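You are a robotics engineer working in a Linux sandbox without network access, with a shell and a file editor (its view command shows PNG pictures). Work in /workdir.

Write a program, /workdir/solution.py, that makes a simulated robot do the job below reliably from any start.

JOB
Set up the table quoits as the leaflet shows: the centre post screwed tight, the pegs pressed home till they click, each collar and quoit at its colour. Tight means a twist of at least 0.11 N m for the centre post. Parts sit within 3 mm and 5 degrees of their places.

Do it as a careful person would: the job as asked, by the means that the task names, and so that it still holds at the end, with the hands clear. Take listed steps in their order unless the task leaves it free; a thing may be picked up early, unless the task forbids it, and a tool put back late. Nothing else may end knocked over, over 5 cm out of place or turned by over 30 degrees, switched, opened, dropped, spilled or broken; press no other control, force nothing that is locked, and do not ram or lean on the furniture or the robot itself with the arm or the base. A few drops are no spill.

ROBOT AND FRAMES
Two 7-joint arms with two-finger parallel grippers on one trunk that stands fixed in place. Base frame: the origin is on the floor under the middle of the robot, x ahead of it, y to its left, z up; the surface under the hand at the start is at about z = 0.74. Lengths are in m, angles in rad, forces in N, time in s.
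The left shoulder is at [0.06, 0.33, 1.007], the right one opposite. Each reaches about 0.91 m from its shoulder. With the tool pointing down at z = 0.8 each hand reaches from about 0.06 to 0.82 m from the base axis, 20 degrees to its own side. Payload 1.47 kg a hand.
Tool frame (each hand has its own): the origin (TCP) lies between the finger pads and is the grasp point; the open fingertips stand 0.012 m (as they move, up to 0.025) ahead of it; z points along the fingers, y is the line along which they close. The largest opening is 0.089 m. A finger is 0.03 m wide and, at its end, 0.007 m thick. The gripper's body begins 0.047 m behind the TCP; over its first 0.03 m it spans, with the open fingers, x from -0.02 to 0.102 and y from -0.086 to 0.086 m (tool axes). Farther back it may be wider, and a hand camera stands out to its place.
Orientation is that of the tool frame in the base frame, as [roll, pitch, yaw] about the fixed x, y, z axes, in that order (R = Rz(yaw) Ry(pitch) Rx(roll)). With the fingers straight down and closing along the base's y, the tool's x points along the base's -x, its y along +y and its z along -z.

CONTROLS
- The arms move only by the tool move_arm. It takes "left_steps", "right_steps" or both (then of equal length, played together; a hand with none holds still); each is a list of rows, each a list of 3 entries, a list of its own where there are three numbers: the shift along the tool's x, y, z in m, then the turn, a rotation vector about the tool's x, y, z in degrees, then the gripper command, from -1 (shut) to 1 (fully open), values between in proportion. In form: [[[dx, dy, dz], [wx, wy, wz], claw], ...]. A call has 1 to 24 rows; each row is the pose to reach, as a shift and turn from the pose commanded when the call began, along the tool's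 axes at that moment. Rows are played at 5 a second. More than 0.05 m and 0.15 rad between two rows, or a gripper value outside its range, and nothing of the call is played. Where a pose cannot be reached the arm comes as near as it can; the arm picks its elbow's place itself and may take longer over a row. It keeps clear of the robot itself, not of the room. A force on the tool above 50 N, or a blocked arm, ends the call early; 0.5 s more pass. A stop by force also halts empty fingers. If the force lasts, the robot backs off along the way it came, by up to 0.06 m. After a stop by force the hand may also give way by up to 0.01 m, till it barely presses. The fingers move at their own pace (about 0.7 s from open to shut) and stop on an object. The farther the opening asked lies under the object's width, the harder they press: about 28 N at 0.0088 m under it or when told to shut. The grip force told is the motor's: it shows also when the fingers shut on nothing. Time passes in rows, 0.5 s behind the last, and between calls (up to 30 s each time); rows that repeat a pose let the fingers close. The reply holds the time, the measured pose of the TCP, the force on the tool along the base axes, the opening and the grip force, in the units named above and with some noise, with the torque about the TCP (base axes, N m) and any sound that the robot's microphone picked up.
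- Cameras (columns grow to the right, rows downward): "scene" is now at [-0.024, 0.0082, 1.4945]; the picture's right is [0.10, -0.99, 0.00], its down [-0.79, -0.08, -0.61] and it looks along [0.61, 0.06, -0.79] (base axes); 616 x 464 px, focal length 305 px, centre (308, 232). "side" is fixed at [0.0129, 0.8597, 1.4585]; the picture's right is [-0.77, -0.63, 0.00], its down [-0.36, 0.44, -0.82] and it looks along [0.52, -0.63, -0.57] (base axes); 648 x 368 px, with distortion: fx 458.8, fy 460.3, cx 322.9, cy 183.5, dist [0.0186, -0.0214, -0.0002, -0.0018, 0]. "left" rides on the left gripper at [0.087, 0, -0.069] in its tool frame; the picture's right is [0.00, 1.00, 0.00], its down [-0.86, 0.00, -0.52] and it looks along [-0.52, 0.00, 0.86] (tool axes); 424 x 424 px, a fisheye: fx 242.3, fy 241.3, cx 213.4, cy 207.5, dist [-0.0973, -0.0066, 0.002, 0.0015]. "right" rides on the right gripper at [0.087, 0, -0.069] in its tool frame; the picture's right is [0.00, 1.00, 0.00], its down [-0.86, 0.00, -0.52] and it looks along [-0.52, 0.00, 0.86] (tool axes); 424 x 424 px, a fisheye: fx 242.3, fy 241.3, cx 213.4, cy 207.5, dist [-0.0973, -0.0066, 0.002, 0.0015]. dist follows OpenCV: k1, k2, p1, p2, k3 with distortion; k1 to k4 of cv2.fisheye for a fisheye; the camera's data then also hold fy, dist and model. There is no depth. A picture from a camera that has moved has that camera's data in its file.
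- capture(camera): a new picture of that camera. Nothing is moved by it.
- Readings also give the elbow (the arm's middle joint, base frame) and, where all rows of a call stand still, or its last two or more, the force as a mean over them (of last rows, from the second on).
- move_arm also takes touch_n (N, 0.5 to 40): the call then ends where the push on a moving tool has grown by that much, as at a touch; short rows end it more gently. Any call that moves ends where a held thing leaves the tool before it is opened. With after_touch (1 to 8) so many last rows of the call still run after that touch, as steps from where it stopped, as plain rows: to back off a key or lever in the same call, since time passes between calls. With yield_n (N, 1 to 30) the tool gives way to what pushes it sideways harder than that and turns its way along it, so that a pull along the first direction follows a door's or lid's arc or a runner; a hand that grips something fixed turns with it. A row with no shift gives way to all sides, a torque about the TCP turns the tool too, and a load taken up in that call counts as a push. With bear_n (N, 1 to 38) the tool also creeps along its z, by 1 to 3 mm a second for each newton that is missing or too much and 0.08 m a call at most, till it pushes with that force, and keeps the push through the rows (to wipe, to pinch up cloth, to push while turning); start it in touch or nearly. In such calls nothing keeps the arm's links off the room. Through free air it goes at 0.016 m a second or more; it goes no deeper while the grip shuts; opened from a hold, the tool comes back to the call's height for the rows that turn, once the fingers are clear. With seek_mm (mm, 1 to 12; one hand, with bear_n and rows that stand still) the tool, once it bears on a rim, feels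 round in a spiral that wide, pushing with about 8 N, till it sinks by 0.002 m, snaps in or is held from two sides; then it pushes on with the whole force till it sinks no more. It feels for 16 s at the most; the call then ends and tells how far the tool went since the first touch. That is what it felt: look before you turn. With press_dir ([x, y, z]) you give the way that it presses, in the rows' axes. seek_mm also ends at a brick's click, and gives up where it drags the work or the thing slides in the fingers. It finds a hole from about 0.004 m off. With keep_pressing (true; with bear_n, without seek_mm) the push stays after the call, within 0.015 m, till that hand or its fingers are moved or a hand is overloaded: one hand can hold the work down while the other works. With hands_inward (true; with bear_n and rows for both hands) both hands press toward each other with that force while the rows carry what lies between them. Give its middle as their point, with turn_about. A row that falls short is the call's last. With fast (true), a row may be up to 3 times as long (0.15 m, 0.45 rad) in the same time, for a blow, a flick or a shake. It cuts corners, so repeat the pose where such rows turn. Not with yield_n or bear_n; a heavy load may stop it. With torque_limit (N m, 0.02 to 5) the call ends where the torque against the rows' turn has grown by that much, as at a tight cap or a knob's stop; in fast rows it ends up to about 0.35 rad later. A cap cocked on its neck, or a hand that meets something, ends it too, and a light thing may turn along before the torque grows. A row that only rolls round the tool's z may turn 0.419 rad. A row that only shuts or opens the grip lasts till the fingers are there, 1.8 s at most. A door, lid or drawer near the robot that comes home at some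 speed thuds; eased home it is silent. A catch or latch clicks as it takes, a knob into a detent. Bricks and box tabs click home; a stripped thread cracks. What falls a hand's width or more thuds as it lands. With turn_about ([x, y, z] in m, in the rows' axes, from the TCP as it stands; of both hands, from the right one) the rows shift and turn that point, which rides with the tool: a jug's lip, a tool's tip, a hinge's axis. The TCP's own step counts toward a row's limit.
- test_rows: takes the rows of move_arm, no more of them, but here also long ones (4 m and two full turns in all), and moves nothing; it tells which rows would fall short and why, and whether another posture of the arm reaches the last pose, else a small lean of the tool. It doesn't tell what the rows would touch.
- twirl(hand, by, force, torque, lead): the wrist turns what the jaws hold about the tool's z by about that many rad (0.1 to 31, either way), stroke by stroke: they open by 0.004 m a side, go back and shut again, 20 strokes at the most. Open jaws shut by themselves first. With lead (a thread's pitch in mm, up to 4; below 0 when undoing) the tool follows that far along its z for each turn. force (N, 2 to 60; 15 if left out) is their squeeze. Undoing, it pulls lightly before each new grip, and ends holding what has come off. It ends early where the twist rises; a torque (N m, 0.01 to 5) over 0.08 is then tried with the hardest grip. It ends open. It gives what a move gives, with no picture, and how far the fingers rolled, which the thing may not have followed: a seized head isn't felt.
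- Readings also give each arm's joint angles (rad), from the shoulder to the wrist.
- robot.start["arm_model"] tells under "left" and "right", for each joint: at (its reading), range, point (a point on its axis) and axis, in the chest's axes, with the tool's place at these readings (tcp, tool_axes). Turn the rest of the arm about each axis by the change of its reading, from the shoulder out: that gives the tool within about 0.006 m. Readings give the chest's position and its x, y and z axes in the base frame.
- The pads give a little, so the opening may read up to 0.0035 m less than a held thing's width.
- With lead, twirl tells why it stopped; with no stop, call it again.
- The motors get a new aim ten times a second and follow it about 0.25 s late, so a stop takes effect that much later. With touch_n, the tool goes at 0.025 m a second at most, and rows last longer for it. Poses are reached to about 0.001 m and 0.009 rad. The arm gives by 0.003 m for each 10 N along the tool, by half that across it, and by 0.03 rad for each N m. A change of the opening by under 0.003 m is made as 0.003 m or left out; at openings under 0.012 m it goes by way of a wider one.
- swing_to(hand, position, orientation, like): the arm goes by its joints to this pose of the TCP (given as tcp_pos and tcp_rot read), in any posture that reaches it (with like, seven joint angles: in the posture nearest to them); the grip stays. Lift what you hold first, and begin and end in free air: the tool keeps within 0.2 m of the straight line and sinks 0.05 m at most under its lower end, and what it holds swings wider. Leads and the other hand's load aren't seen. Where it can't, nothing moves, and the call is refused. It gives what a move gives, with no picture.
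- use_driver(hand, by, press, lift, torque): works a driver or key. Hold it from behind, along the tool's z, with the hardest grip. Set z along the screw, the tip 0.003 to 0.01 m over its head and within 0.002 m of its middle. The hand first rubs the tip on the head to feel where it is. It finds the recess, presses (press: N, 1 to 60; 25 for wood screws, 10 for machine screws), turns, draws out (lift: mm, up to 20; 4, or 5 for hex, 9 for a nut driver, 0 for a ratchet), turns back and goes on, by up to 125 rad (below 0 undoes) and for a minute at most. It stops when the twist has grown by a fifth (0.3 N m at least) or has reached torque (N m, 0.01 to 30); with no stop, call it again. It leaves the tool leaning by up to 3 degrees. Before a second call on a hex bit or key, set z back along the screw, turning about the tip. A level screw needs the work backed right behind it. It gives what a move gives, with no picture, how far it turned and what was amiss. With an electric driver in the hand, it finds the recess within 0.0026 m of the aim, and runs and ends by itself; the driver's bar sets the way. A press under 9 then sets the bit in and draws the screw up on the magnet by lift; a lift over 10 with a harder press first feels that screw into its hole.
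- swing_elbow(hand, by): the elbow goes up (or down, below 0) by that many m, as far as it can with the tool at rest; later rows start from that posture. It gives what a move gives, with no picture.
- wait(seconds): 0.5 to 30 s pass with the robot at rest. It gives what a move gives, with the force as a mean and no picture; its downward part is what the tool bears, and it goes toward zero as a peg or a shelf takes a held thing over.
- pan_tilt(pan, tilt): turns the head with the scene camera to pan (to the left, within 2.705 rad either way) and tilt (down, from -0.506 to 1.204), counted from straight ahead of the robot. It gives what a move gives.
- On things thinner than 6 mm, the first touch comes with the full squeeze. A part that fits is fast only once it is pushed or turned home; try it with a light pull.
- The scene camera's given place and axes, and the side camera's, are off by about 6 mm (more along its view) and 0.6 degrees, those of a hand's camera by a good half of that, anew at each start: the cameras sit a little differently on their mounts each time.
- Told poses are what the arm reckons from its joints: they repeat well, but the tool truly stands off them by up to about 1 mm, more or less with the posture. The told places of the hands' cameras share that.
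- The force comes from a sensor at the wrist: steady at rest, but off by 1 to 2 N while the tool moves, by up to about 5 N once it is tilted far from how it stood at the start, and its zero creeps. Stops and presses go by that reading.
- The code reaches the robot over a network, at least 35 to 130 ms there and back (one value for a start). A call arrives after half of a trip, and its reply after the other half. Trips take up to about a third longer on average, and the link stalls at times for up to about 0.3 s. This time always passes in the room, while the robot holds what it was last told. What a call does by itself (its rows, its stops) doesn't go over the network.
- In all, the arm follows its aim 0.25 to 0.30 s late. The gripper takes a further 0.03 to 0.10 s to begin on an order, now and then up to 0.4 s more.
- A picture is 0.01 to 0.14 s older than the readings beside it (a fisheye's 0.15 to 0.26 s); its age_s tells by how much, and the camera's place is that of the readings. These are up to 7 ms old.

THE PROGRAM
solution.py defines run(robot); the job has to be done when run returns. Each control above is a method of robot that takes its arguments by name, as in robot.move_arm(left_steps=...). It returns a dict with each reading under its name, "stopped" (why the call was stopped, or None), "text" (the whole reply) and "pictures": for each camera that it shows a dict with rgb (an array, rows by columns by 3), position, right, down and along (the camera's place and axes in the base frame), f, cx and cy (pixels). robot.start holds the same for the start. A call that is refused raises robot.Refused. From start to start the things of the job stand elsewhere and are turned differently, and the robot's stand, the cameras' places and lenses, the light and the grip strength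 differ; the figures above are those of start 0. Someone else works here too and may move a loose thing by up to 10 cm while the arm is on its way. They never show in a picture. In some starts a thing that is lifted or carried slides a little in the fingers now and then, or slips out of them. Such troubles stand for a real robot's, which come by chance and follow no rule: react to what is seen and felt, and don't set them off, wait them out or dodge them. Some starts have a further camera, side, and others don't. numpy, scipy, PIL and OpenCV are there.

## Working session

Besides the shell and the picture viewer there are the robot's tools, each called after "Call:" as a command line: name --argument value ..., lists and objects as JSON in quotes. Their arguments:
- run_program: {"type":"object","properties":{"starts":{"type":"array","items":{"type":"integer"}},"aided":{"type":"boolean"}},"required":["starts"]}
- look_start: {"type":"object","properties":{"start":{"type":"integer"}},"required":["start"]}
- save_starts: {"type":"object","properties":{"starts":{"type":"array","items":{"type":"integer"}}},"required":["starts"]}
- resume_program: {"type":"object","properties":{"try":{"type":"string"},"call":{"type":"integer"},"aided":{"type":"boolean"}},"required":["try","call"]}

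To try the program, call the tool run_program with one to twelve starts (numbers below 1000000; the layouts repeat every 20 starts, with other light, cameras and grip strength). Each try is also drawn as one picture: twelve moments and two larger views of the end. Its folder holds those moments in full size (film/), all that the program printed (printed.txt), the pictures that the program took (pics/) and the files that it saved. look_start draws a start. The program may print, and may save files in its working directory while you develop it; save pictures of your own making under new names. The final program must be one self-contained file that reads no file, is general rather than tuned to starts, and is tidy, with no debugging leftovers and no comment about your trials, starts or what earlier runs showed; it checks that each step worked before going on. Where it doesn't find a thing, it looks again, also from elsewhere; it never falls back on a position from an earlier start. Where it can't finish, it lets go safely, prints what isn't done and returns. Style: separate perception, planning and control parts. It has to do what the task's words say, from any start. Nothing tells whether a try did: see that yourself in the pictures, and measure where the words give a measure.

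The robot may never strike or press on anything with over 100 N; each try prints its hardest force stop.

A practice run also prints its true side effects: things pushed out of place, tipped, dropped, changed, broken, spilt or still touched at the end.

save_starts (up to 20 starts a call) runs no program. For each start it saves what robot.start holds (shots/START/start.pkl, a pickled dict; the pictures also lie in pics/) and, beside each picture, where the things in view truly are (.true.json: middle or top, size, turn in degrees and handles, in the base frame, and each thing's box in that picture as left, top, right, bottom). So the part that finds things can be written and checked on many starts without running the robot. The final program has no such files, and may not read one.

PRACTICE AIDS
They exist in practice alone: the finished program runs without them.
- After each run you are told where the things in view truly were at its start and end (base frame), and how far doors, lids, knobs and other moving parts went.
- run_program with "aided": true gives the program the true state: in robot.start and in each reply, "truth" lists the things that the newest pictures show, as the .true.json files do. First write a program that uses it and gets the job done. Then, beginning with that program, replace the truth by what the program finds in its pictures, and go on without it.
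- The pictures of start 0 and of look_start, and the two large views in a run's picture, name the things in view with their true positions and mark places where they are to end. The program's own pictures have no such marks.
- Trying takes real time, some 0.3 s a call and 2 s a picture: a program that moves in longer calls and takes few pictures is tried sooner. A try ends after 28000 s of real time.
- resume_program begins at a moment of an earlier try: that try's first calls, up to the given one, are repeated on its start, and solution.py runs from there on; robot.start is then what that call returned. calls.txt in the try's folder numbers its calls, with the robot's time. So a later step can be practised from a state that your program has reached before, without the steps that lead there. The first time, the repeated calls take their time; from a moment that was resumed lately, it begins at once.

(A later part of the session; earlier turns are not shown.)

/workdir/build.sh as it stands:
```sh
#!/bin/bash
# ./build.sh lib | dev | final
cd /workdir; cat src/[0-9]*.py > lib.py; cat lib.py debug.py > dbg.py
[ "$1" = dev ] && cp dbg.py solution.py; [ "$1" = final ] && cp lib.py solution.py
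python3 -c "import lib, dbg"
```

```bash
cd /workdir; cat src/00_head.py src/40_plan.py
```

```text
"""Set up the table quoits: cross, centre post, pegs, collars, quoits.

The file has four parts: perception (pictures to poses), planning (poses to
grips and routes), control (grips and routes to robot calls) and the job.
Poses are 4 x 4 matrices in the base frame; units are m, rad and N.
"""
import collections
import contextlib
import itertools

import cv2
import numpy as np
from scipy.spatial.transform import Rotation

# ----------------------------------------------------------------------------
# The kit, the leaflet and the robot
# ----------------------------------------------------------------------------

TABLE = 0.74
TRAY = TABLE + 0.008
RACK = TRAY + 0.015
DECK = TABLE + 0.02                # top face of the cross
TENON = 0.012
HOLE_PITCH = 0.09
TIGHT = 0.11

# The leaflet's view from above, in the frame of the cross: x to green, y to red.
SEATS = {"blue": (0.0, -HOLE_PITCH), "green": (HOLE_PITCH, 0.0), "yellow": (-HOLE_PITCH, 0.0),
         "red": (0.0, HOLE_PITCH), "white": (0.0, 0.0)}

HANDS = ("left", "right")
SHOULDER = {"left": np.array([0.06, 0.33, 1.007]), "right": np.array([0.06, -0.33, 1.007])}
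FULL_OPENING = 0.0888
CAMERA_AT = np.array([0.087, 0.0, -0.069])
CAMERA_ALONG = np.array([-0.517, 0.0, 0.856])
CAMERA_TILT = 0.543                # at this tilt of the tool its camera looks straight down
UP = np.array([0.0, 0.0, 1.0])


class Setback(Exception):
    """A step did not work; the text says what was seen or felt."""


def frame(position=(0, 0, 0), turn=(0, 0, 0)):
    pose = np.eye(4)
    pose[:3, :3] = Rotation.from_rotvec(turn).as_matrix()
    pose[:3, 3] = position
    return pose


def shifted(pose, by):
    return frame(by) @ pose


def apply(pose, points):
    return np.asarray(points) @ pose[:3, :3].T + pose[:3, 3]


def inverse(pose):
    return np.linalg.inv(pose)


def unit(vectors):
    return vectors / (np.linalg.norm(vectors, axis=-1, keepdims=True) + 1e-12)


def wrap(angle):
    return (angle + np.pi) % (2 * np.pi) - np.pi


def ramp(value, zero, one):
    return np.clip((value - zero) / (one - zero), 0, 1)


def yaw_of(pose):
    return np.arctan2(pose[1, 0], pose[0, 0])


def angle_of(cosine):
    return np.arccos(np.clip(cosine, -1, 1))


def lean_of(pose):
    return angle_of(pose[2, 2])


def turn_between(a, b):
    """The shortest rotation vector that takes the direction a to b."""
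    axis = np.cross(a, b)
    return unit(axis) * np.arctan2(np.linalg.norm(axis), np.dot(a, b))


def distance(a, b):
    return np.linalg.norm(a[:3, 3] - b[:3, 3])


def circle(radius, z=0.0, count=24):
    angle = np.linspace(0, 2 * np.pi, count, endpoint=False)
    return np.column_stack([radius * np.cos(angle), radius * np.sin(angle), np.full(count, z)])


def grid(*axes):
    return np.array(list(itertools.product(*axes)), float)


def balls(centres, radius):
    return np.column_stack([centres, np.full(len(centres), radius)])


def carried(pose, spheres):
    return np.column_stack([apply(pose, spheres[:, :3]), spheres[:, 3]])


def around(spheres, position, radius):
    return spheres[np.linalg.norm(spheres[:, :2] - position[:2], axis=1) < radius]


NO_SPHERES = np.zeros((0, 4))
ON_SIDE = frame(turn=(0, -np.pi / 2, 0))       # a round part that has fallen over, with its foot toward +x


def is_on_side(pose):
    return lean_of(pose) > 1.0


def fingertip(opening):
    """How far the fingertips stand ahead of the TCP; they swing on 55 mm links."""
    return np.sqrt(0.055 ** 2 - (opening / 2 - 0.0095) ** 2) - 0.0303


def hand_boxes(opening):
    """The hand as boxes (lowest corner, highest corner) in the tool frame; the camera is last."""
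    half, tip = opening / 2, fingertip(opening)
    finger = [(0.015, half, half + 0.007, tip - 0.011, tip),
              (0.015, half, half + 0.013, tip - 0.040, tip - 0.010),
              (0.018, half, half + 0.022, tip - 0.056, tip - 0.036),
              (0.016, min(half, 0.014), half + 0.015, -0.05, min(tip - 0.045, -0.03)),
              (0.008, half + 0.01, half + 0.035, tip - 0.066, tip - 0.044),
              (0.008, half + 0.02, min(half + 0.05, 0.086), tip - 0.095, tip - 0.058)]
    boxes = [[(-x, min(side * y0, side * y1), z0), (x, max(side * y0, side * y1), z1)]
             for x, y0, y1, z0, z1 in finger for side in (1, -1)]
    boxes += [[(-0.024, -0.05, -0.10), (0.033, 0.05, -0.047)],
              [(-0.038, -0.05, -0.19), (0.038, 0.05, -0.10)],
              [(-0.056, -0.018, -0.124), (-0.024, 0.018, -0.081)],
              [(-0.07, -0.06, -0.30), (0.05, 0.06, -0.17)],
              [(0.036, -0.008, -0.13), (0.09, 0.008, -0.088)],
              [(0.078, -0.015, -0.102), (0.113, 0.015, -0.066)]]
    return np.array(boxes)



# ----------------------------------------------------------------------------
# Planning: reach, clearance, grips and routes
# ----------------------------------------------------------------------------

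FINGERS_DOWN = np.diag([1.0, -1.0, -1.0, 1.0])
HEADINGS = np.radians(np.arange(0, 360, 10))
TILTS = np.radians([0, 8, 14, 20, 27, 34, 42])
STANDING_UP_TILTS = np.radians([58, 50, 42])
UPPER_ARM, FOREARM, HAND_LENGTH = 0.298, 0.351, 0.247
WRIST_OFFSET = 0.076                       # between the wrist's bend and the hand's axis
FOREARM_CRANK = 0.223                      # between the forearm's axis and the line from the elbow to the wrist
LONGEST_STRETCH = 0.644
OVERHEAD = DECK + POST.height + 0.014      # nothing of the kit stands higher than this


def hand_pose(position, heading, tilt=0.0):
    """Fingers down with the camera toward the heading, and the fingertips tilted that way too."""
    return frame(position, heading * UP) @ frame(turn=(0, -tilt, 0)) @ FINGERS_DOWN


def bearing(hand, position):
    offset = position - SHOULDER[hand]
    return np.arctan2(offset[1], offset[0])


def coordinates(pose, near):
    """A hand's pose as position, heading (the one next to near) and tilt vector."""
    tilt = turn_between(-UP, pose[:3, 2])
    return np.r_[pose[:3, 3], near + wrap(yaw_of(frame(turn=-tilt) @ pose) - near), tilt[:2]]


def from_coordinates(values):
    return frame(values[:3], (*values[4:], 0)) @ hand_pose((0, 0, 0), values[3])


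def posture(hand, pose):
    """How an arm reaches a pose with its elbow up: the wrist's distance, and the twist and bend of the wrist.

    The bend is below zero where the hand points outward and higher than the forearm does.
    """
    axis = pose[:3, 2]
    flange = pose[:3, 3] - HAND_LENGTH * axis - SHOULDER[hand]
    outward = unit(flange - axis * (flange @ axis))
    wrist = flange - WRIST_OFFSET * outward
    stretch = np.linalg.norm(wrist)
    dip = angle_of((stretch ** 2 + FOREARM ** 2 - UPPER_ARM ** 2) / (2 * stretch * FOREARM)) + FOREARM_CRANK
    forearm = Rotation.from_rotvec(dip * unit(np.cross(UP, wrist))).apply(wrist / stretch)
    upward = axis[2] >= forearm[2] and axis @ unit(wrist * (1, 1, 0)) >= 0.5
    bend = angle_of(forearm @ axis)
    return stretch, angle_of(outward @ pose[:3, 0]), -bend if upward else bend


def strain(hand, pose):
    """How awkward a pose is for an arm; infinite where it is out of reach or the wrist might flip over."""
    stretch, twist, bend = posture(hand, pose)
    if stretch > LONGEST_STRETCH or twist > 2.6 or bend < 0.35 or pose[0, 3] < 0.25:
        return np.inf
    of_wrist = 0.05 * twist ** 2 + ramp(twist, 2.0, 2.6) + ramp(bend, 0.65, 0.35)
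    return 1.5 * ramp(stretch, 0.61, LONGEST_STRETCH) ** 2 + of_wrist


def clearance(pose, opening, spheres):
    """The least gap between the hand and the spheres, up to 0.05 m."""
    local = (spheres[:, :3] - pose[:3, 3]) @ pose[:3, :3]
    gap = 0.05
    for low, high in hand_boxes(opening):
        outside = np.maximum(np.maximum(low - local, local - high), 0)
        gap = min(gap, (np.sqrt((outside ** 2).sum(1)) - spheres[:, 3]).min(initial=gap))
    return gap


def underside(shape, pose):
    return pose[2, 3] - (shape.width if is_on_side(pose) else shape.height) / 2


def neighbours(scene, part, pose):
    """The spheres round a part at some pose, without those of what it rests on."""
    spheres = around(scene.spheres(part), pose[:3, 3], 0.3)
    return spheres[spheres[:, 2] > underside(part.shape, pose)]


def crowding(gap, wanted):
    return np.inf if gap < 0.0012 else 3 * ramp(gap, wanted, 0) ** 2


def floor_gap(scene, pose, width, opening):
    """How far the fingertips stay above the table or tray while they close."""
    tips = np.vstack([grid((-0.016, 0, 0.016), np.outer((-1, 1), (gap / 2, gap / 2 + 0.008)).ravel(), [fingertip(gap)])
                      for gap in (width, opening)])
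    points = apply(pose, tips)
    return (points[:, 2] - scene.floor(points)).min()


def span(shape, on_part):
    """How wide a part is between the pads of a hand that has this pose in its frame."""
    return shape.height if abs(on_part[2, 1]) > 0.7 else shape.width


def overhang(shape, on_part):
    """How much wider a bar is between pads that lean against its sides."""
    return shape.height * abs(on_part[2, 1]) if isinstance(shape, Bar) else 0.0


def hand_on(shape, heading, tilt, setback=0.0, width=None):
    """The hand's pose in the frame of a part that it grips."""
    turned = hand_pose((0, 0, 0), heading, tilt)
    if isinstance(shape, Stick):
        return frame((0, 0, shape.height / 2 - 0.021)) @ turned @ frame((0, 0, -0.006))
    # A low part is taken as far down as the lowest corner of the pads allows.
    depth = min(shape.height / 2 - 0.001, 0.009)
    behind = min(0.015, max(depth * np.tan(np.pi / 4 - tilt), 0.0012 / np.tan(tilt + 1e-6))) + setback
    corner = (-behind * np.cos(heading), -behind * np.sin(heading), -depth)
    return frame(corner) @ turned @ frame((0.015, 0, -fingertip(width or shape.width)))


def skewed(options, shape):
    """The holds also with the pads leaning against the part's sides."""
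    pads = frame((0, 0, fingertip(shape.width) - 0.008))
    return [(on_part @ pads @ frame(turn=(skew, 0, 0)) @ inverse(pads), cost + 8 * abs(skew))
            for on_part, cost in options for skew in np.radians([0, -8, 8, -14, 14])]


def fallen_holds(shape, tilt, rough):
    """Holds across a fallen part near its top; the rough ones are anywhere along it, or from end to end."""
    def hold(along, heading, *details):
        return inverse(ON_SIDE) @ frame((along, 0, 0)) @ hand_on(Fallen(shape), heading, tilt, *details)

    if not rough:
        return [(hold(-max(shape.height / 2 - 0.019, 0), heading), 0.0) for heading in (0, np.pi)]
    options = skewed([(hold(along, heading), 20 * abs(along)) for heading in (0, np.pi)
                      for along in np.linspace(-0.5, 0.5, 7) * (shape.height - shape.tenon)], shape)
    if tilt == 0 and shape.height < FULL_OPENING - 0.012:
        options += [(hold(0, heading, setback, shape.height), 2.0)
                    for heading in (-np.pi / 2, np.pi / 2) for setback in (-0.012, -0.006, 0, 0.006, 0.012)]
    return options


def holds(part, tilt, rough):
    """The hand's possible poses in the frame of a part, each with a cost. Rough ones only serve to move it."""
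    shape = part.shape
    if is_on_side(part.pose):
        return fallen_holds(shape, tilt, rough)
    if isinstance(shape, Bar):
        options = [(hand_on(shape, heading, tilt, setback), 20 * setback)
                   for heading in (0, np.pi) for setback in (0.041, 0.05, 0.06)]
        return skewed(options, shape) if rough else options
    setbacks = (0.005, 0.009) if rough and tilt == 0 else (0.0,)
    return [(hand_on(shape, heading, tilt, setback), 0.0) for heading in HEADINGS for setback in setbacks]


class Grasp:
    def __init__(self, hand, on_part, opening, cost):
        self.hand, self.on_part, self.opening, self.cost = hand, on_part, opening, cost


def likeness(pose, other):
    """How much two poses of a hand put the fingers in the same places, from 0 to 2."""
    same_line, same_way = (pose[:3, 1] @ other[:3, 1]) ** 2, np.allclose(pose[:3, :3], other[:3, :3], atol=0.3)
    return (same_line + same_way) * ramp(distance(pose, other), 0.025, 0.005)


def grasps(scene, part, hand, tilt, rough):
    """The ways of a hand to take a part at that tilt, the best first."""
    spheres = neighbours(scene, part, part.pose)
    found = []
    for on_part, cost in holds(part, tilt, rough):
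        pose, width = part.pose @ on_part, span(part.shape, on_part)
        cost += max(strain(hand, pose), strain(hand, shifted(pose, 0.05 * UP)))
        cost += sum(likeness(pose, failed) for failed in part.missed)
        if not np.isfinite(cost):
            continue
        for play in (0.012, 0.007):
            opening = width + overhang(part.shape, on_part) + play
            rise = max(0.0, 0.0008 - floor_gap(scene, pose, width, opening))
            raised = shifted(pose, rise * UP)
            gap = min(clearance(shifted(raised, up * UP), opening, spheres) for up in (0, 0.03))
            total = cost + crowding(gap, 0.012) + 4 * rise / 0.003 + 60 * (0.012 - play)
            if np.isfinite(total) and rise < part.pose[2, 3] - underside(part.shape, part.pose) - 0.002:
                found.append(Grasp(hand, inverse(part.pose) @ raised, opening, total))
    return sorted(found, key=lambda grasp: grasp.cost)


def can_be_taken(scene, part, rough):
    return any(grasps(scene, part, hand, tilt, rough) for tilt in TILTS for hand in HANDS)


def in_the_way(scene, part):
    """The nearest loose part beside this one that can be put elsewhere; None if there is none."""
    def gap(other):
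        return np.linalg.norm(part.spheres[:, None, :3] - other.spheres[:, :3], axis=2).min()

    movable = [other for other in scene.loose() if other is not part and other.pose is not None
               and (is_on_side(other.pose) or not isinstance(other.shape, Stick))]
    return next((other for other in sorted(movable, key=gap) if gap(other) < 0.04
                 and any(can_be_taken(scene, other, rough) for rough in (False, True))), None)


class Placing:
    """How a held part goes to its target: turned by spin about its axis, and let go drop above it."""

    def __init__(self, spin, drop, cost):
        self.spin, self.drop, self.cost = spin, drop, cost


def placing(scene, part, hand, on_part, target):
    """The best way to bring a part that is held so to a target pose; None if there is none."""
    shape, width = part.shape, span(part.shape, on_part)
    spheres, opening = neighbours(scene, part, target), width + 0.01
    threaded = isinstance(shape, (Collar, Quoit)) and distance(target, scene.target(part)) < 0.005
    best = None
    for spin in [0.0] if isinstance(shape, Bar) else HEADINGS:
        pose = target @ frame(turn=spin * UP) @ on_part
        tilt = np.pi - lean_of(pose)
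        cost = max(strain(hand, pose), strain(hand, shifted(pose, (0.1 if threaded else 0.04) * UP))) + 3 * tilt
        if tilt > 1.0 or not np.isfinite(cost) or (best and cost > best.cost):
            continue
        # Where a tall stick meets the palm before the ring is down, the ring slides the rest.
        for drop in np.arange(0, 0.027, 0.002) if threaded else (0.0, 0.002, 0.004):
            low = shifted(pose, drop * UP)
            gap = clearance(low, opening, spheres)
            if gap > 0.0025 and lowest_point(low, width, NO_SPHERES) > underside(shape, target) - 0.001:
                gap = min(gap, clearance(shifted(low, 0.03 * UP), opening, spheres))
                total = cost + crowding(gap, 0.008) + crowding(clearance(low, opening, scene.leaflet), 0.035)
                total += drop * (200 if isinstance(shape, Quoit) else 60)
                if np.isfinite(total) and (best is None or total < best.cost):
                    best = Placing(spin, drop, total)
                if gap > 0.004:
                    break
    return best


def transfer(scene, part, target, hands=HANDS, rough=False):
    """The best grasp from which a part can be brought to a target pose; None if there is none.

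    A fallen part is taken with the fingers slanting toward its foot, and stood up by slanting them the other way.
    """
    tilts = STANDING_UP_TILTS if is_on_side(part.pose) and not is_on_side(target) else TILTS
    best, least = None, np.inf
    for tilt, hand in itertools.product(tilts, hands):
        if tilts is TILTS and 3 * tilt > least:
            break
        few = isinstance(part.shape, Bar) or is_on_side(part.pose)
        for grasp in grasps(scene, part, hand, tilt, rough)[:12 if few else 1]:
            way = placing(scene, part, hand, grasp.on_part, target) if grasp.cost < least else None
            if way and grasp.cost + way.cost < least:
                best, least = grasp, grasp.cost + way.cost
    return best


def fingertip_pose(scene, part, point, shift=(0, 0, 0)):
    """The hand, and its pose, that best sets the shut fingertips on a point and shifts them; None if there is none."""
    spheres = around(scene.spheres(part), point, 0.3)
    best, least = None, np.inf
    for hand, heading, tilt in itertools.product(HANDS, HEADINGS, TILTS):
        pose = hand_pose(point, heading, tilt) @ frame((0.004 if tilt else 0.0, 0, -fingertip(0.0)))
        way = [shifted(pose, share * np.asarray(shift)) for share in (0, 0.5, 1)]
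        cost = max(strain(hand, shifted(end, 0.025 * UP)) for end in way[::2]) + 3 * tilt
        if cost < least:
            cost += crowding(min(clearance(step, 0.0, spheres) for step in way), 0.02)
            if cost < least:
                best, least = (hand, pose), cost
    return best


def dragging(scene, part):
    """How fingertips on a flat part, or in a quoit, draw it into the open: (hand, pose, shift); None if they cannot."""
    own, others = part.spheres, neighbours(scene, part, part.pose)

    def gap(shift):
        apart = np.linalg.norm(own[:, None, :2] + shift[:2] - others[:, :2], axis=2)
        return (apart - own[:, 3:] - others[:, 3]).min(initial=0.03)

    def is_open(shift):
        cells = Plan.index(own[:, :3] + shift)
        level = scene.floor(own[:, :3] + shift).max() <= scene.floor(own).max()
        return level and (scene.bare | scene.trays)[cells].mean() > 0.5 and gap(shift) > gap(0 * shift) + 0.005 \
            and all(gap(share * shift) > min(gap(0 * shift), 0.003) - 0.001 for share in (0.15, 0.3, 0.5, 0.75))

    hooked = isinstance(part.shape, Quoit)
    middle = part.pose[:3, 3] + (0.003 - part.shape.height / 2 if hooked else part.shape.height / 2) * UP
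    shifts = [shift for length in (0.03, 0.045) for shift in circle(length, count=16) if is_open(shift)]
    for shift in sorted(shifts, key=gap, reverse=True)[:6]:
        found = fingertip_pose(scene, part, middle + (0 if hooked else 0.005) * unit(shift), shift)
        if found:
            return (*found, shift)
    return None


def resting_places(scene, part):
    """Poses on the bare table, near the robot's middle, where a part can be put down and taken again."""
    fallen, long = is_on_side(part.pose), isinstance(part.shape, Bar)
    if long:
        footprint = grid(np.arange(-0.14, 0.141, 0.01), (-0.03, 0, 0.03), [0])
    else:
        footprint = np.vstack([circle(radius, count=12) for radius in (0.015, 0.03, 0.045)])
    height = TABLE + (part.shape.width if fallen else part.shape.height) / 2
    spheres = scene.spheres(part)
    places = []
    for x, y, yaw in itertools.product(np.arange(0.4, 0.8, 0.02), np.arange(-0.3, 0.7, 0.02),
                                       np.radians([-90, -45, 0, 45, 90]) if long or fallen else [0.0]):
        pose = frame((x, y, height), yaw * UP)
        points = apply(pose, footprint)
        if scene.is_bare(points):
            near = around(spheres, pose[:3, 3], 0.25)
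            gap = np.linalg.norm(points[::3, None, :2] - near[:, :2], axis=2).min(initial=0.04)
            if gap > 0.012:
                places.append((np.hypot(x - 0.5, y - scene.cross.pose[1, 3] / 2) - 3 * gap, pose))
    kept = []
    for _, pose in sorted(places, key=lambda entry: entry[0]):
        if all(distance(pose, other) > 0.05 or abs(yaw_of(pose) - yaw_of(other)) > 0.1 for other in kept):
            kept.append(pose)
    return [pose @ ON_SIDE if fallen else pose for pose in kept[:40]]


def within_reach(hand, pose):
    """The pose, drawn back toward the shoulder as far as the arm needs."""
    for _ in range(40):
        if posture(hand, pose)[0] < LONGEST_STRETCH - 0.002:
            break
        pose = shifted(pose, 0.005 * unit((SHOULDER[hand] - pose[:3, 3]) * (1, 1, 0)))
    return pose


def viewpoint(scene, hand, point, height, heading, tilt):
    """A free pose with the camera at that height, looking at a point; None if there is none."""
    turned = hand_pose((0, 0, 0), heading, tilt)
    along = turned[:3, :3] @ CAMERA_ALONG
    eye = point + along * (height - point[2]) / along[2]
    pose = within_reach(hand, shifted(turned, eye - turned[:3, :3] @ CAMERA_AT))
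    free = np.isfinite(strain(hand, pose)) and clearance(pose, FULL_OPENING, scene.spheres()) > 0.015
    return pose if free else None


def lowest_point(pose, opening, load):
    tips = apply(pose, grid((-0.015, 0.015), (-opening / 2, opening / 2), [fingertip(opening)]))
    held = carried(pose, load)
    return min(tips[:, 2].min(), (held[:, 2] - held[:, 3]).min(initial=np.inf))


def route(hand, start, goal, opening, spheres, load=NO_SPHERES):
    """Waypoints, as coordinates, that lead up, across and down to the goal; load is in the tool frame."""
    goal = coordinates(goal, bearing(hand, goal[:3, 3]))

    def is_free(a, b):
        count = int(max(np.linalg.norm((b - a)[:3]) / 0.015, abs(b - a)[3:].max() / 0.12)) + 2
        for values in np.linspace(a, b, count):
            pose = from_coordinates(values)
            near = around(spheres, values, 0.25)
            held = carried(pose, load[::1 + len(load) // 40])
            gaps = np.linalg.norm(held[:, None, :3] - near[:, :3], axis=2) - held[:, 3:] - near[:, 3]
            if min(clearance(pose, opening, near), gaps.min(initial=1)) < 0.01:
                return False
        return True

    def raised(end, rise, back):
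        pose = from_coordinates(end)
        rise += max(0.0, OVERHEAD - lowest_point(pose, opening, load))
        return np.r_[within_reach(hand, shifted(pose, (-back, 0, rise)))[:3, 3], end[3:]]

    for rise, back in ((0, 0), (0.02, 0), (0.04, 0), (0.02, 0.05), (0.06, 0.1), (0.12, 0.2)):
        middle = [raised(start, rise, 0), raised(start, rise, back), raised(goal, rise, back), raised(goal, rise, 0)]
        if all(is_free(a, b) for a, b in zip(middle, middle[1:])):
            return middle + [goal]
    raise Setback("there is no free way for the %s hand" % hand)
```

```bash
cd /workdir; ./build.sh final; cp solution.py old/final_056.py; rm -rf old/src_056; cp -r src old/src_056; awk 'length>120' solution.py | wc -l; grep -n -i -E "truth|debug|trial|start [0-9]|open\(|pickle|imwrite" solution.py; python3 -m pyflakes solution.py 2>/dev/null; diff old/final_052.py solution.py; cat chk.py
```

```text
0
1291:    def is_open(shift):
1299:    shifts = [shift for length in (0.03, 0.045) for shift in circle(length, count=16) if is_open(shift)]
1868a1869,1870
> # Where the foot of a peg is tried round its seat, the nearest places first.
> DABS = np.vstack([circle(0.0018 * ring, count=max(6 * ring, 1)) for ring in range(4)])
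1919,1924c1921
<         """Lower the held part until it clicks or is at most so high over its seat; feel round where it meets a rim."""
<         clicks, unloaded = self.link.clicks, arm.force[2]
< 
<         def is_in():
<             return self.link.clicks > clicks or self.height_over_seat(arm) <= entered
< 
---
>         """Lower the held part until it is at most so high above its seat; feel round where it meets a rim."""
1927c1924
<             if not is_in():
---
>             if self.height_over_seat(arm) > entered:
1929c1926
<         if not is_in() and not (arm.part.shape is PEG and arm.is_held_back(unloaded)):
---
>         if self.height_over_seat(arm) > entered:
2037,2040c2034
<         above = shifted(level, error + 0.008 * UP)
<         arm.move(shifted(above, aside))
<         arm.move(above)
<         arm.trim(above)
---
>         self.rise(arm, 0.005)
2042a2037,2050
>     def find_hole(self, arm, goal):
>         """Dab the held peg on the cross until it sinks in; rubbing would drag the cross and swing the peg."""
>         clicks, unloaded = self.link.clicks, arm.force[2]
>         for offset in DABS:
>             above = shifted(goal, offset + (TENON + 0.005) * UP)
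>             arm.move(above)
>             arm.trim(above)
>             arm.feel(shifted(goal, offset - 0.001 * UP), 4)
>             if self.link.clicks > clicks or self.height_over_seat(arm) < TENON - 0.002:
>                 return
>         if not arm.is_held_back(unloaded):
>             arm.misses += 1
>             raise Setback("the %s did not go in" % arm.part.name)
> 
2048c2056
<         self.lower(arm, goal, TENON - 0.002)
---
>         self.find_hole(arm, goal)
"""chk.py < 'truly, at the end' lines: offsets of the parts from their seats on the cross"""
import re, sys, numpy as np
for l in sys.stdin:
    T = [(n.strip(), np.array(c.split(','), float), float(y)) for n, c, y in re.findall(r'([a-z ]+) middle \[(.*?)\], turned (-?[\d.]+)', l)]
    if not T: continue
    d = {n: (c, y) for n, c, y in T}; o, yaw = d['upper cross bar']; a = np.radians(yaw)
    S = {'blue': (0, -.09), 'green': (.09, 0), 'yellow': (-.09, 0), 'red': (0, .09), 'white': (0, 0)}
    S = {k: o[:2] + np.array([[np.cos(a), -np.sin(a)], [np.sin(a), np.cos(a)]]) @ v for k, v in S.items()}
    print(max((round(1000 * np.linalg.norm(d[k + ' ' + w][0][:2] - S[k]), 1), k, w) for k in S for w in ('collar', 'quoit')), sorted({c[2] for n, c, y in T}))
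```

Call:
run_program --starts '[158,159,160,161,162,163]'

```text
start 158: the program ran to its end; ended at 794 s after 277 calls; force stops 0; side effects: none; picture: runs/056_start158/film.png
truly, at the start (base frame, m): lower cross bar middle [0.605, 0.0, 0.757], turned -90.0 degrees; upper cross bar middle [0.77, 0.393, 0.75], turned -75.0 degrees; red collar middle [0.56, 0.261, 0.754], turned -90.0 degrees; red quoit middle [0.514, -0.506, 0.745], turned -133.0 degrees; blue collar middle [0.609, 0.505, 0.746], turned 17.0 degrees; blue quoit middle [0.515, -0.203, 0.753], turned -14.0 degrees; yellow collar middle [0.584, 0.195, 0.754], turned 171.0 degrees; yellow quoit middle [0.581, -0.294, 0.753], turned -89.0 degrees; green collar middle [0.606, 0.312, 0.754], turned -110.0 degrees; green quoit middle [0.491, -0.305, 0.753], turned -89.0 degrees; white collar middle [0.552, 0.352, 0.754], turned -162.0 degrees; white quoit middle [0.621, -0.21, 0.753], turned -49.0 degrees; centre post middle [0.645, 0.21, 0.79], turned -90.0 degrees; peg middle [0.645, 0.415, 0.788], turned -90.0 degrees; peg middle [0.645, 0.365, 0.788], turned -90.0 degrees; peg middle [0.645, 0.315, 0.788], turned -90.0 degrees
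truly, at the end (base frame, m): lower cross bar middle [0.605, 0.0, 0.757], turned -90.0 degrees; upper cross bar middle [0.861, 0.427, 0.75], turned -74.0 degrees; red collar middle [0.56, 0.261, 0.754], turned -90.0 degrees; red quoit middle [0.514, -0.506, 0.745], turned -133.0 degrees; blue collar middle [0.609, 0.505, 0.746], turned 17.0 degrees; blue quoit middle [0.515, -0.203, 0.753], turned -14.0 degrees; yellow collar middle [0.584, 0.195, 0.754], turned 171.0 degrees; yellow quoit middle [0.581, -0.294, 0.753], turned -89.0 degrees; green collar middle [0.606, 0.312, 0.754], turned -110.0 degrees; green quoit middle [0.491, -0.305, 0.753], turned -89.0 degrees; white collar middle [0.552, 0.352, 0.754], turned -162.0 degrees; white quoit middle [0.621, -0.21, 0.753], turned -49.0 degrees; centre post middle [0.645, 0.21, 0.79], turned -90.0 degrees; peg middle [0.645, 0.415, 0.788], turned -90.0 degrees; peg middle [0.645, 0.365, 0.788], turned -90.0 degrees; peg middle [0.645, 0.315, 0.788], turned -90.0 degrees
Setback while trying to lay the upper bar: the upper bar left the fingers.
Setback while trying to lay the upper bar: the upper bar is not where it was.
Setback while trying to lay the upper bar: no hand can take the upper bar.
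Setback while trying to lay the upper bar: no hand can take the upper bar.
Setback while trying to lay the upper bar: the fingertips touched something above the upper bar.
Setback while trying to lay the upper bar: no hand can take the upper bar.
Setback while trying to lay the upper bar: no hand can take the upper bar.
Setback while trying to lay the upper bar: no hand can take the upper bar.
Setback while trying to lay the upper bar: no hand can take the upper bar.
Stopped: 9 attempts to lay the upper bar have failed.
Not done: lay the upper bar; stand the centre post on the cross; screw the centre post tight; put in the peg for blue; press home the peg for blue; put in the peg for green; press home the peg for green; put in the peg for yellow; press home the peg for yellow; put in the peg for red; press home the peg for red; put on the blue collar; put on the green collar; put on the yellow collar; put on the red collar; put on the white collar; put on the blue quoit; put on the green quoit; put on the yellow quoit; put on the red quoit; put on the white quoit.

start 159: the program ran to its end; ended at 915 s after 531 calls; force stops 0; side effects: none; picture: runs/056_start159/film.png
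truly, at the start (base frame, m): lower cross bar middle [0.655, 0.1, 0.757], turned -90.0 degrees; upper cross bar middle [0.448, 0.242, 0.75], turned 93.0 degrees; red collar middle [0.563, 0.365, 0.754], turned -56.0 degrees; red quoit middle [0.639, -0.381, 0.752], turned 155.0 degrees; blue collar middle [0.62, 0.655, 0.746], turned 142.0 degrees; blue quoit middle [0.488, -0.125, 0.753], turned -72.0 degrees; yellow collar middle [0.591, 0.299, 0.754], turned 3.0 degrees; yellow quoit middle [0.656, -0.241, 0.753], turned -165.0 degrees; green collar middle [0.636, 0.409, 0.754], turned -86.0 degrees; green quoit middle [0.467, -0.257, 0.753], turned -70.0 degrees; white collar middle [0.61, 0.469, 0.754], turned -90.0 degrees; white quoit middle [0.588, -0.141, 0.753], turned 56.0 degrees; centre post middle [0.695, 0.31, 0.79], turned -90.0 degrees; peg middle [0.695, 0.515, 0.788], turned -90.0 degrees; peg middle [0.695, 0.465, 0.788], turned -90.0 degrees; peg middle [0.695, 0.415, 0.788], turned -90.0 degrees
truly, at the end (base frame, m): lower cross bar middle [0.654, 0.109, 0.757], turned -91.0 degrees; upper cross bar middle [0.654, 0.108, 0.75], turned 0.0 degrees; red collar middle [0.656, 0.199, 0.767], turned -78.0 degrees; red quoit middle [0.656, 0.199, 0.766], turned 164.0 degrees; blue collar middle [0.653, 0.019, 0.767], turned 82.0 degrees; blue quoit middle [0.654, 0.019, 0.766], turned -53.0 degrees; yellow collar middle [0.564, 0.109, 0.766], turned -17.0 degrees; yellow quoit middle [0.565, 0.109, 0.765], turned -136.0 degrees; green collar middle [0.744, 0.108, 0.766], turned 143.0 degrees; green quoit middle [0.745, 0.108, 0.765], turned -104.0 degrees; white collar middle [0.654, 0.11, 0.766], turned -129.0 degrees; white quoit middle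 [0.655, 0.11, 0.766], turned 85.0 degrees; centre post middle [0.654, 0.109, 0.802], turned -130.0 degrees; peg middle [0.656, 0.199, 0.785], turned -122.0 degrees; peg middle [0.565, 0.109, 0.785], turned -160.0 degrees; peg middle [0.744, 0.108, 0.785], turned -171.0 degrees
Setback while trying to put on the blue collar: the blue collar is not where it was.
The table quoits are set up.

start 160: the program ran to its end; ended at 999 s after 561 calls; force stops 0; side effects: none; picture: runs/056_start160/film.png
truly, at the start (base frame, m): lower cross bar middle [0.605, 0.05, 0.757], turned -90.0 degrees; upper cross bar middle [0.455, 0.389, 0.758], turned -94.0 degrees; red collar middle [0.564, 0.32, 0.754], turned -171.0 degrees; red quoit middle [0.658, -0.381, 0.753], turned -100.0 degrees; blue collar middle [0.607, 0.594, 0.746], turned -118.0 degrees; blue quoit middle [0.475, -0.208, 0.753], turned -51.0 degrees; yellow collar middle [0.542, 0.254, 0.754], turned -88.0 degrees; yellow quoit middle [0.592, -0.265, 0.753], turned -66.0 degrees; green collar middle [0.539, 0.362, 0.754], turned -88.0 degrees; green quoit middle [0.43, -0.323, 0.751], turned -94.0 degrees; white collar middle [0.538, 0.416, 0.754], turned -88.0 degrees; white quoit middle [0.557, -0.188, 0.753], turned -66.0 degrees; centre post middle [0.627, 0.259, 0.79], turned -88.0 degrees; peg middle [0.622, 0.464, 0.788], turned -88.0 degrees; peg middle [0.623, 0.414, 0.788], turned -88.0 degrees; peg middle [0.624, 0.364, 0.788], turned -88.0 degrees
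truly, at the end (base frame, m): lower cross bar middle [0.601, 0.054, 0.757], turned -91.0 degrees; upper cross bar middle [0.601, 0.054, 0.75], turned -1.0 degrees; red collar middle [0.602, 0.144, 0.767], turned 169.0 degrees; red quoit middle [0.601, 0.145, 0.766], turned -172.0 degrees; blue collar middle [0.6, -0.035, 0.767], turned 170.0 degrees; blue quoit middle [0.6, -0.036, 0.766], turned -42.0 degrees; yellow collar middle [0.511, 0.055, 0.766], turned -108.0 degrees; yellow quoit middle [0.511, 0.056, 0.765], turned -17.0 degrees; green collar middle [0.691, 0.053, 0.766], turned -99.0 degrees; green quoit middle [0.691, 0.054, 0.765], turned 35.0 degrees; white collar middle [0.601, 0.055, 0.766], turned -133.0 degrees; white quoit middle [0.6, 0.054, 0.766], turned -55.0 degrees; centre post middle [0.601, 0.054, 0.802], turned -127.0 degrees; peg middle [0.602, 0.144, 0.785], turned -120.0 degrees; peg middle [0.511, 0.055, 0.785], turned -169.0 degrees; peg middle [0.691, 0.053, 0.785], turned 162.0 degrees
Setback while trying to lay the upper bar: the upper bar left the fingers.
Setback while trying to put on the red quoit: the red quoit left the fingers.
The table quoits are set up.

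start 161: the program ran to its end; ended at 1062 s after 581 calls; force stops 0; side effects: none; picture: runs/056_start161/film.png
truly, at the start (base frame, m): lower cross bar middle [0.655, 0.0, 0.757], turned -90.0 degrees; upper cross bar middle [0.738, 0.462, 0.756], turned -92.0 degrees; red collar middle [0.605, 0.264, 0.754], turned -90.0 degrees; red quoit middle [0.729, -0.421, 0.753], turned -8.0 degrees; blue collar middle [0.659, 0.507, 0.746], turned -65.0 degrees; blue quoit middle [0.492, -0.275, 0.753], turned -95.0 degrees; yellow collar middle [0.582, 0.207, 0.754], turned -113.0 degrees; yellow quoit middle [0.623, -0.364, 0.753], turned -82.0 degrees; green collar middle [0.604, 0.318, 0.754], turned -90.0 degrees; green quoit middle [0.509, -0.364, 0.753], turned -139.0 degrees; white collar middle [0.627, 0.372, 0.754], turned 28.0 degrees; white quoit middle [0.603, -0.254, 0.753], turned 96.0 degrees; centre post middle [0.69, 0.213, 0.79], turned -90.0 degrees; peg middle [0.688, 0.418, 0.788], turned -90.0 degrees; peg middle [0.689, 0.368, 0.788], turned -90.0 degrees; peg middle [0.689, 0.318, 0.788], turned -90.0 degrees
truly, at the end (base frame, m): lower cross bar middle [0.652, -0.003, 0.757], turned -91.0 degrees; upper cross bar middle [0.652, -0.002, 0.75], turned 0.0 degrees; red collar middle [0.653, 0.087, 0.767], turned -89.0 degrees; red quoit middle [0.653, 0.088, 0.766], turned 3.0 degrees; blue collar middle [0.651, -0.093, 0.767], turned -62.0 degrees; blue quoit middle [0.652, -0.092, 0.766], turned -85.0 degrees; yellow collar middle [0.562, -0.002, 0.766], turned -143.0 degrees; yellow quoit middle [0.563, -0.002, 0.765], turned -52.0 degrees; green collar middle [0.742, -0.003, 0.766], turned -51.0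 degrees; green quoit middle [0.743, -0.003, 0.765], turned 171.0 degrees; white collar middle [0.652, -0.002, 0.766], turned -5.0 degrees; white quoit middle [0.652, -0.003, 0.766], turned -7.0 degrees; centre post middle [0.652, -0.003, 0.802], turned -129.0 degrees; peg middle [0.653, 0.087, 0.785], turned -120.0 degrees; peg middle [0.562, -0.002, 0.785], turned -169.0 degrees; peg middle [0.742, -0.003, 0.785], turned -169.0 degrees
Setback while trying to lay the upper bar: the upper bar left the fingers.
The table quoits are set up.

start 162: the program ran to its end; ended at 898 s after 520 calls; force stops 0; side effects: none; picture: runs/056_start162/film.png
truly, at the start (base frame, m): lower cross bar middle [0.655, 0.15, 0.757], turned -90.0 degrees; upper cross bar middle [0.512, 0.483, 0.758], turned -100.0 degrees; red collar middle [0.586, 0.415, 0.754], turned -100.0 degrees; red quoit middle [0.631, -0.277, 0.753], turned 76.0 degrees; blue collar middle [0.571, 0.684, 0.746], turned 123.0 degrees; blue quoit middle [0.557, -0.085, 0.753], turned -29.0 degrees; yellow collar middle [0.576, 0.361, 0.754], turned -100.0 degrees; yellow quoit middle [0.655, -0.186, 0.753], turned -22.0 degrees; green collar middle [0.595, 0.468, 0.754], turned -100.0 degrees; green quoit middle [0.531, -0.204, 0.753], turned -52.0 degrees; white collar middle [0.605, 0.521, 0.754], turned -100.0 degrees; white quoit middle [0.694, -0.067, 0.753], turned 128.0 degrees; centre post middle [0.66, 0.349, 0.79], turned -100.0 degrees; peg middle [0.697, 0.551, 0.788], turned -100.0 degrees; peg middle [0.688, 0.502, 0.788], turned -100.0 degrees; peg middle [0.679, 0.453, 0.788], turned -100.0 degrees
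truly, at the end (base frame, m): lower cross bar middle [0.654, 0.153, 0.757], turned -91.0 degrees; upper cross bar middle [0.653, 0.152, 0.75], turned -1.0 degrees; red collar middle [0.655, 0.242, 0.767], turned -123.0 degrees; red quoit middle [0.654, 0.241, 0.766], turned 55.0 degrees; blue collar middle [0.653, 0.062, 0.767], turned 72.0 degrees; blue quoit middle [0.653, 0.062, 0.766], turned -9.0 degrees; yellow collar middle [0.564, 0.153, 0.766], turned -161.0 degrees; yellow quoit middle [0.565, 0.154, 0.765], turned 43.0 degrees; green collar middle [0.743, 0.151, 0.766], turned 138.0 degrees; green quoit middle [0.744, 0.15, 0.765], turned -41.0 degrees; white collar middle [0.654, 0.153, 0.766], turned -139.0 degrees; white quoit middle [0.653, 0.153, 0.766], turned -113.0 degrees; centre post middle [0.654, 0.153, 0.802], turned -140.0 degrees; peg middle [0.655, 0.242, 0.785], turned -132.0 degrees; peg middle [0.564, 0.153, 0.785], turned -160.0 degrees; peg middle [0.743, 0.151, 0.785], turned -150.0 degrees
The table quoits are set up.

start 163: the program ran to its end; ended at 1167 s after 619 calls; force stops 0; side effects: none; picture: runs/056_start163/film.png
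truly, at the start (base frame, m): lower cross bar middle [0.655, 0.1, 0.757], turned -90.0 degrees; upper cross bar middle [0.531, 0.407, 0.758], turned -88.0 degrees; red collar middle [0.586, 0.36, 0.754], turned 30.0 degrees; red quoit middle [0.618, -0.368, 0.753], turned -52.0 degrees; blue collar middle [0.602, 0.592, 0.746], turned -9.0 degrees; blue quoit middle [0.475, -0.174, 0.753], turned -74.0 degrees; yellow collar middle [0.645, 0.297, 0.754], turned -61.0 degrees; yellow quoit middle [0.631, -0.228, 0.753], turned 54.0 degrees; green collar middle [0.616, 0.409, 0.754], turned -88.0 degrees; green quoit middle [0.535, -0.253, 0.753], turned -81.0 degrees; white collar middle [0.641, 0.459, 0.754], turned -121.0 degrees; white quoit middle [0.586, -0.145, 0.753], turned 8.0 degrees; centre post middle [0.704, 0.307, 0.79], turned -88.0 degrees; peg middle [0.697, 0.512, 0.788], turned -88.0 degrees; peg middle [0.699, 0.462, 0.788], turned -88.0 degrees; peg middle [0.701, 0.412, 0.788], turned -88.0 degrees
truly, at the end (base frame, m): lower cross bar middle [0.651, 0.1, 0.757], turned -91.0 degrees; upper cross bar middle [0.651, 0.1, 0.75], turned -1.0 degrees; red collar middle [0.653, 0.189, 0.767], turned 172.0 degrees; red quoit middle [0.653, 0.191, 0.766], turned 86.0 degrees; blue collar middle [0.649, 0.01, 0.767], turned -70.0 degrees; blue quoit middle [0.65, 0.01, 0.766], turned -56.0 degrees; yellow collar middle [0.561, 0.101, 0.766], turned -90.0 degrees; yellow quoit middle [0.561, 0.101, 0.765], turned 82.0 degrees; green collar middle [0.741, 0.099, 0.766], turned 170.0 degrees; green quoit middle [0.741, 0.098, 0.765], turned -103.0 degrees; white collar middle [0.651, 0.1, 0.766], turned -150.0 degrees; white quoit middle [0.65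, 0.1, 0.766], turned -82.0 degrees; centre post middle [0.651, 0.1, 0.802], turned -122.0 degrees; peg middle [0.653, 0.189, 0.786], turned -121.0 degrees; peg middle [0.561, 0.101, 0.785], turned -159.0 degrees; peg middle [0.741, 0.098, 0.785], turned -169.0 degrees
Setback while trying to put on the red collar: the red collar left the fingers.
The table quoits are set up.
```

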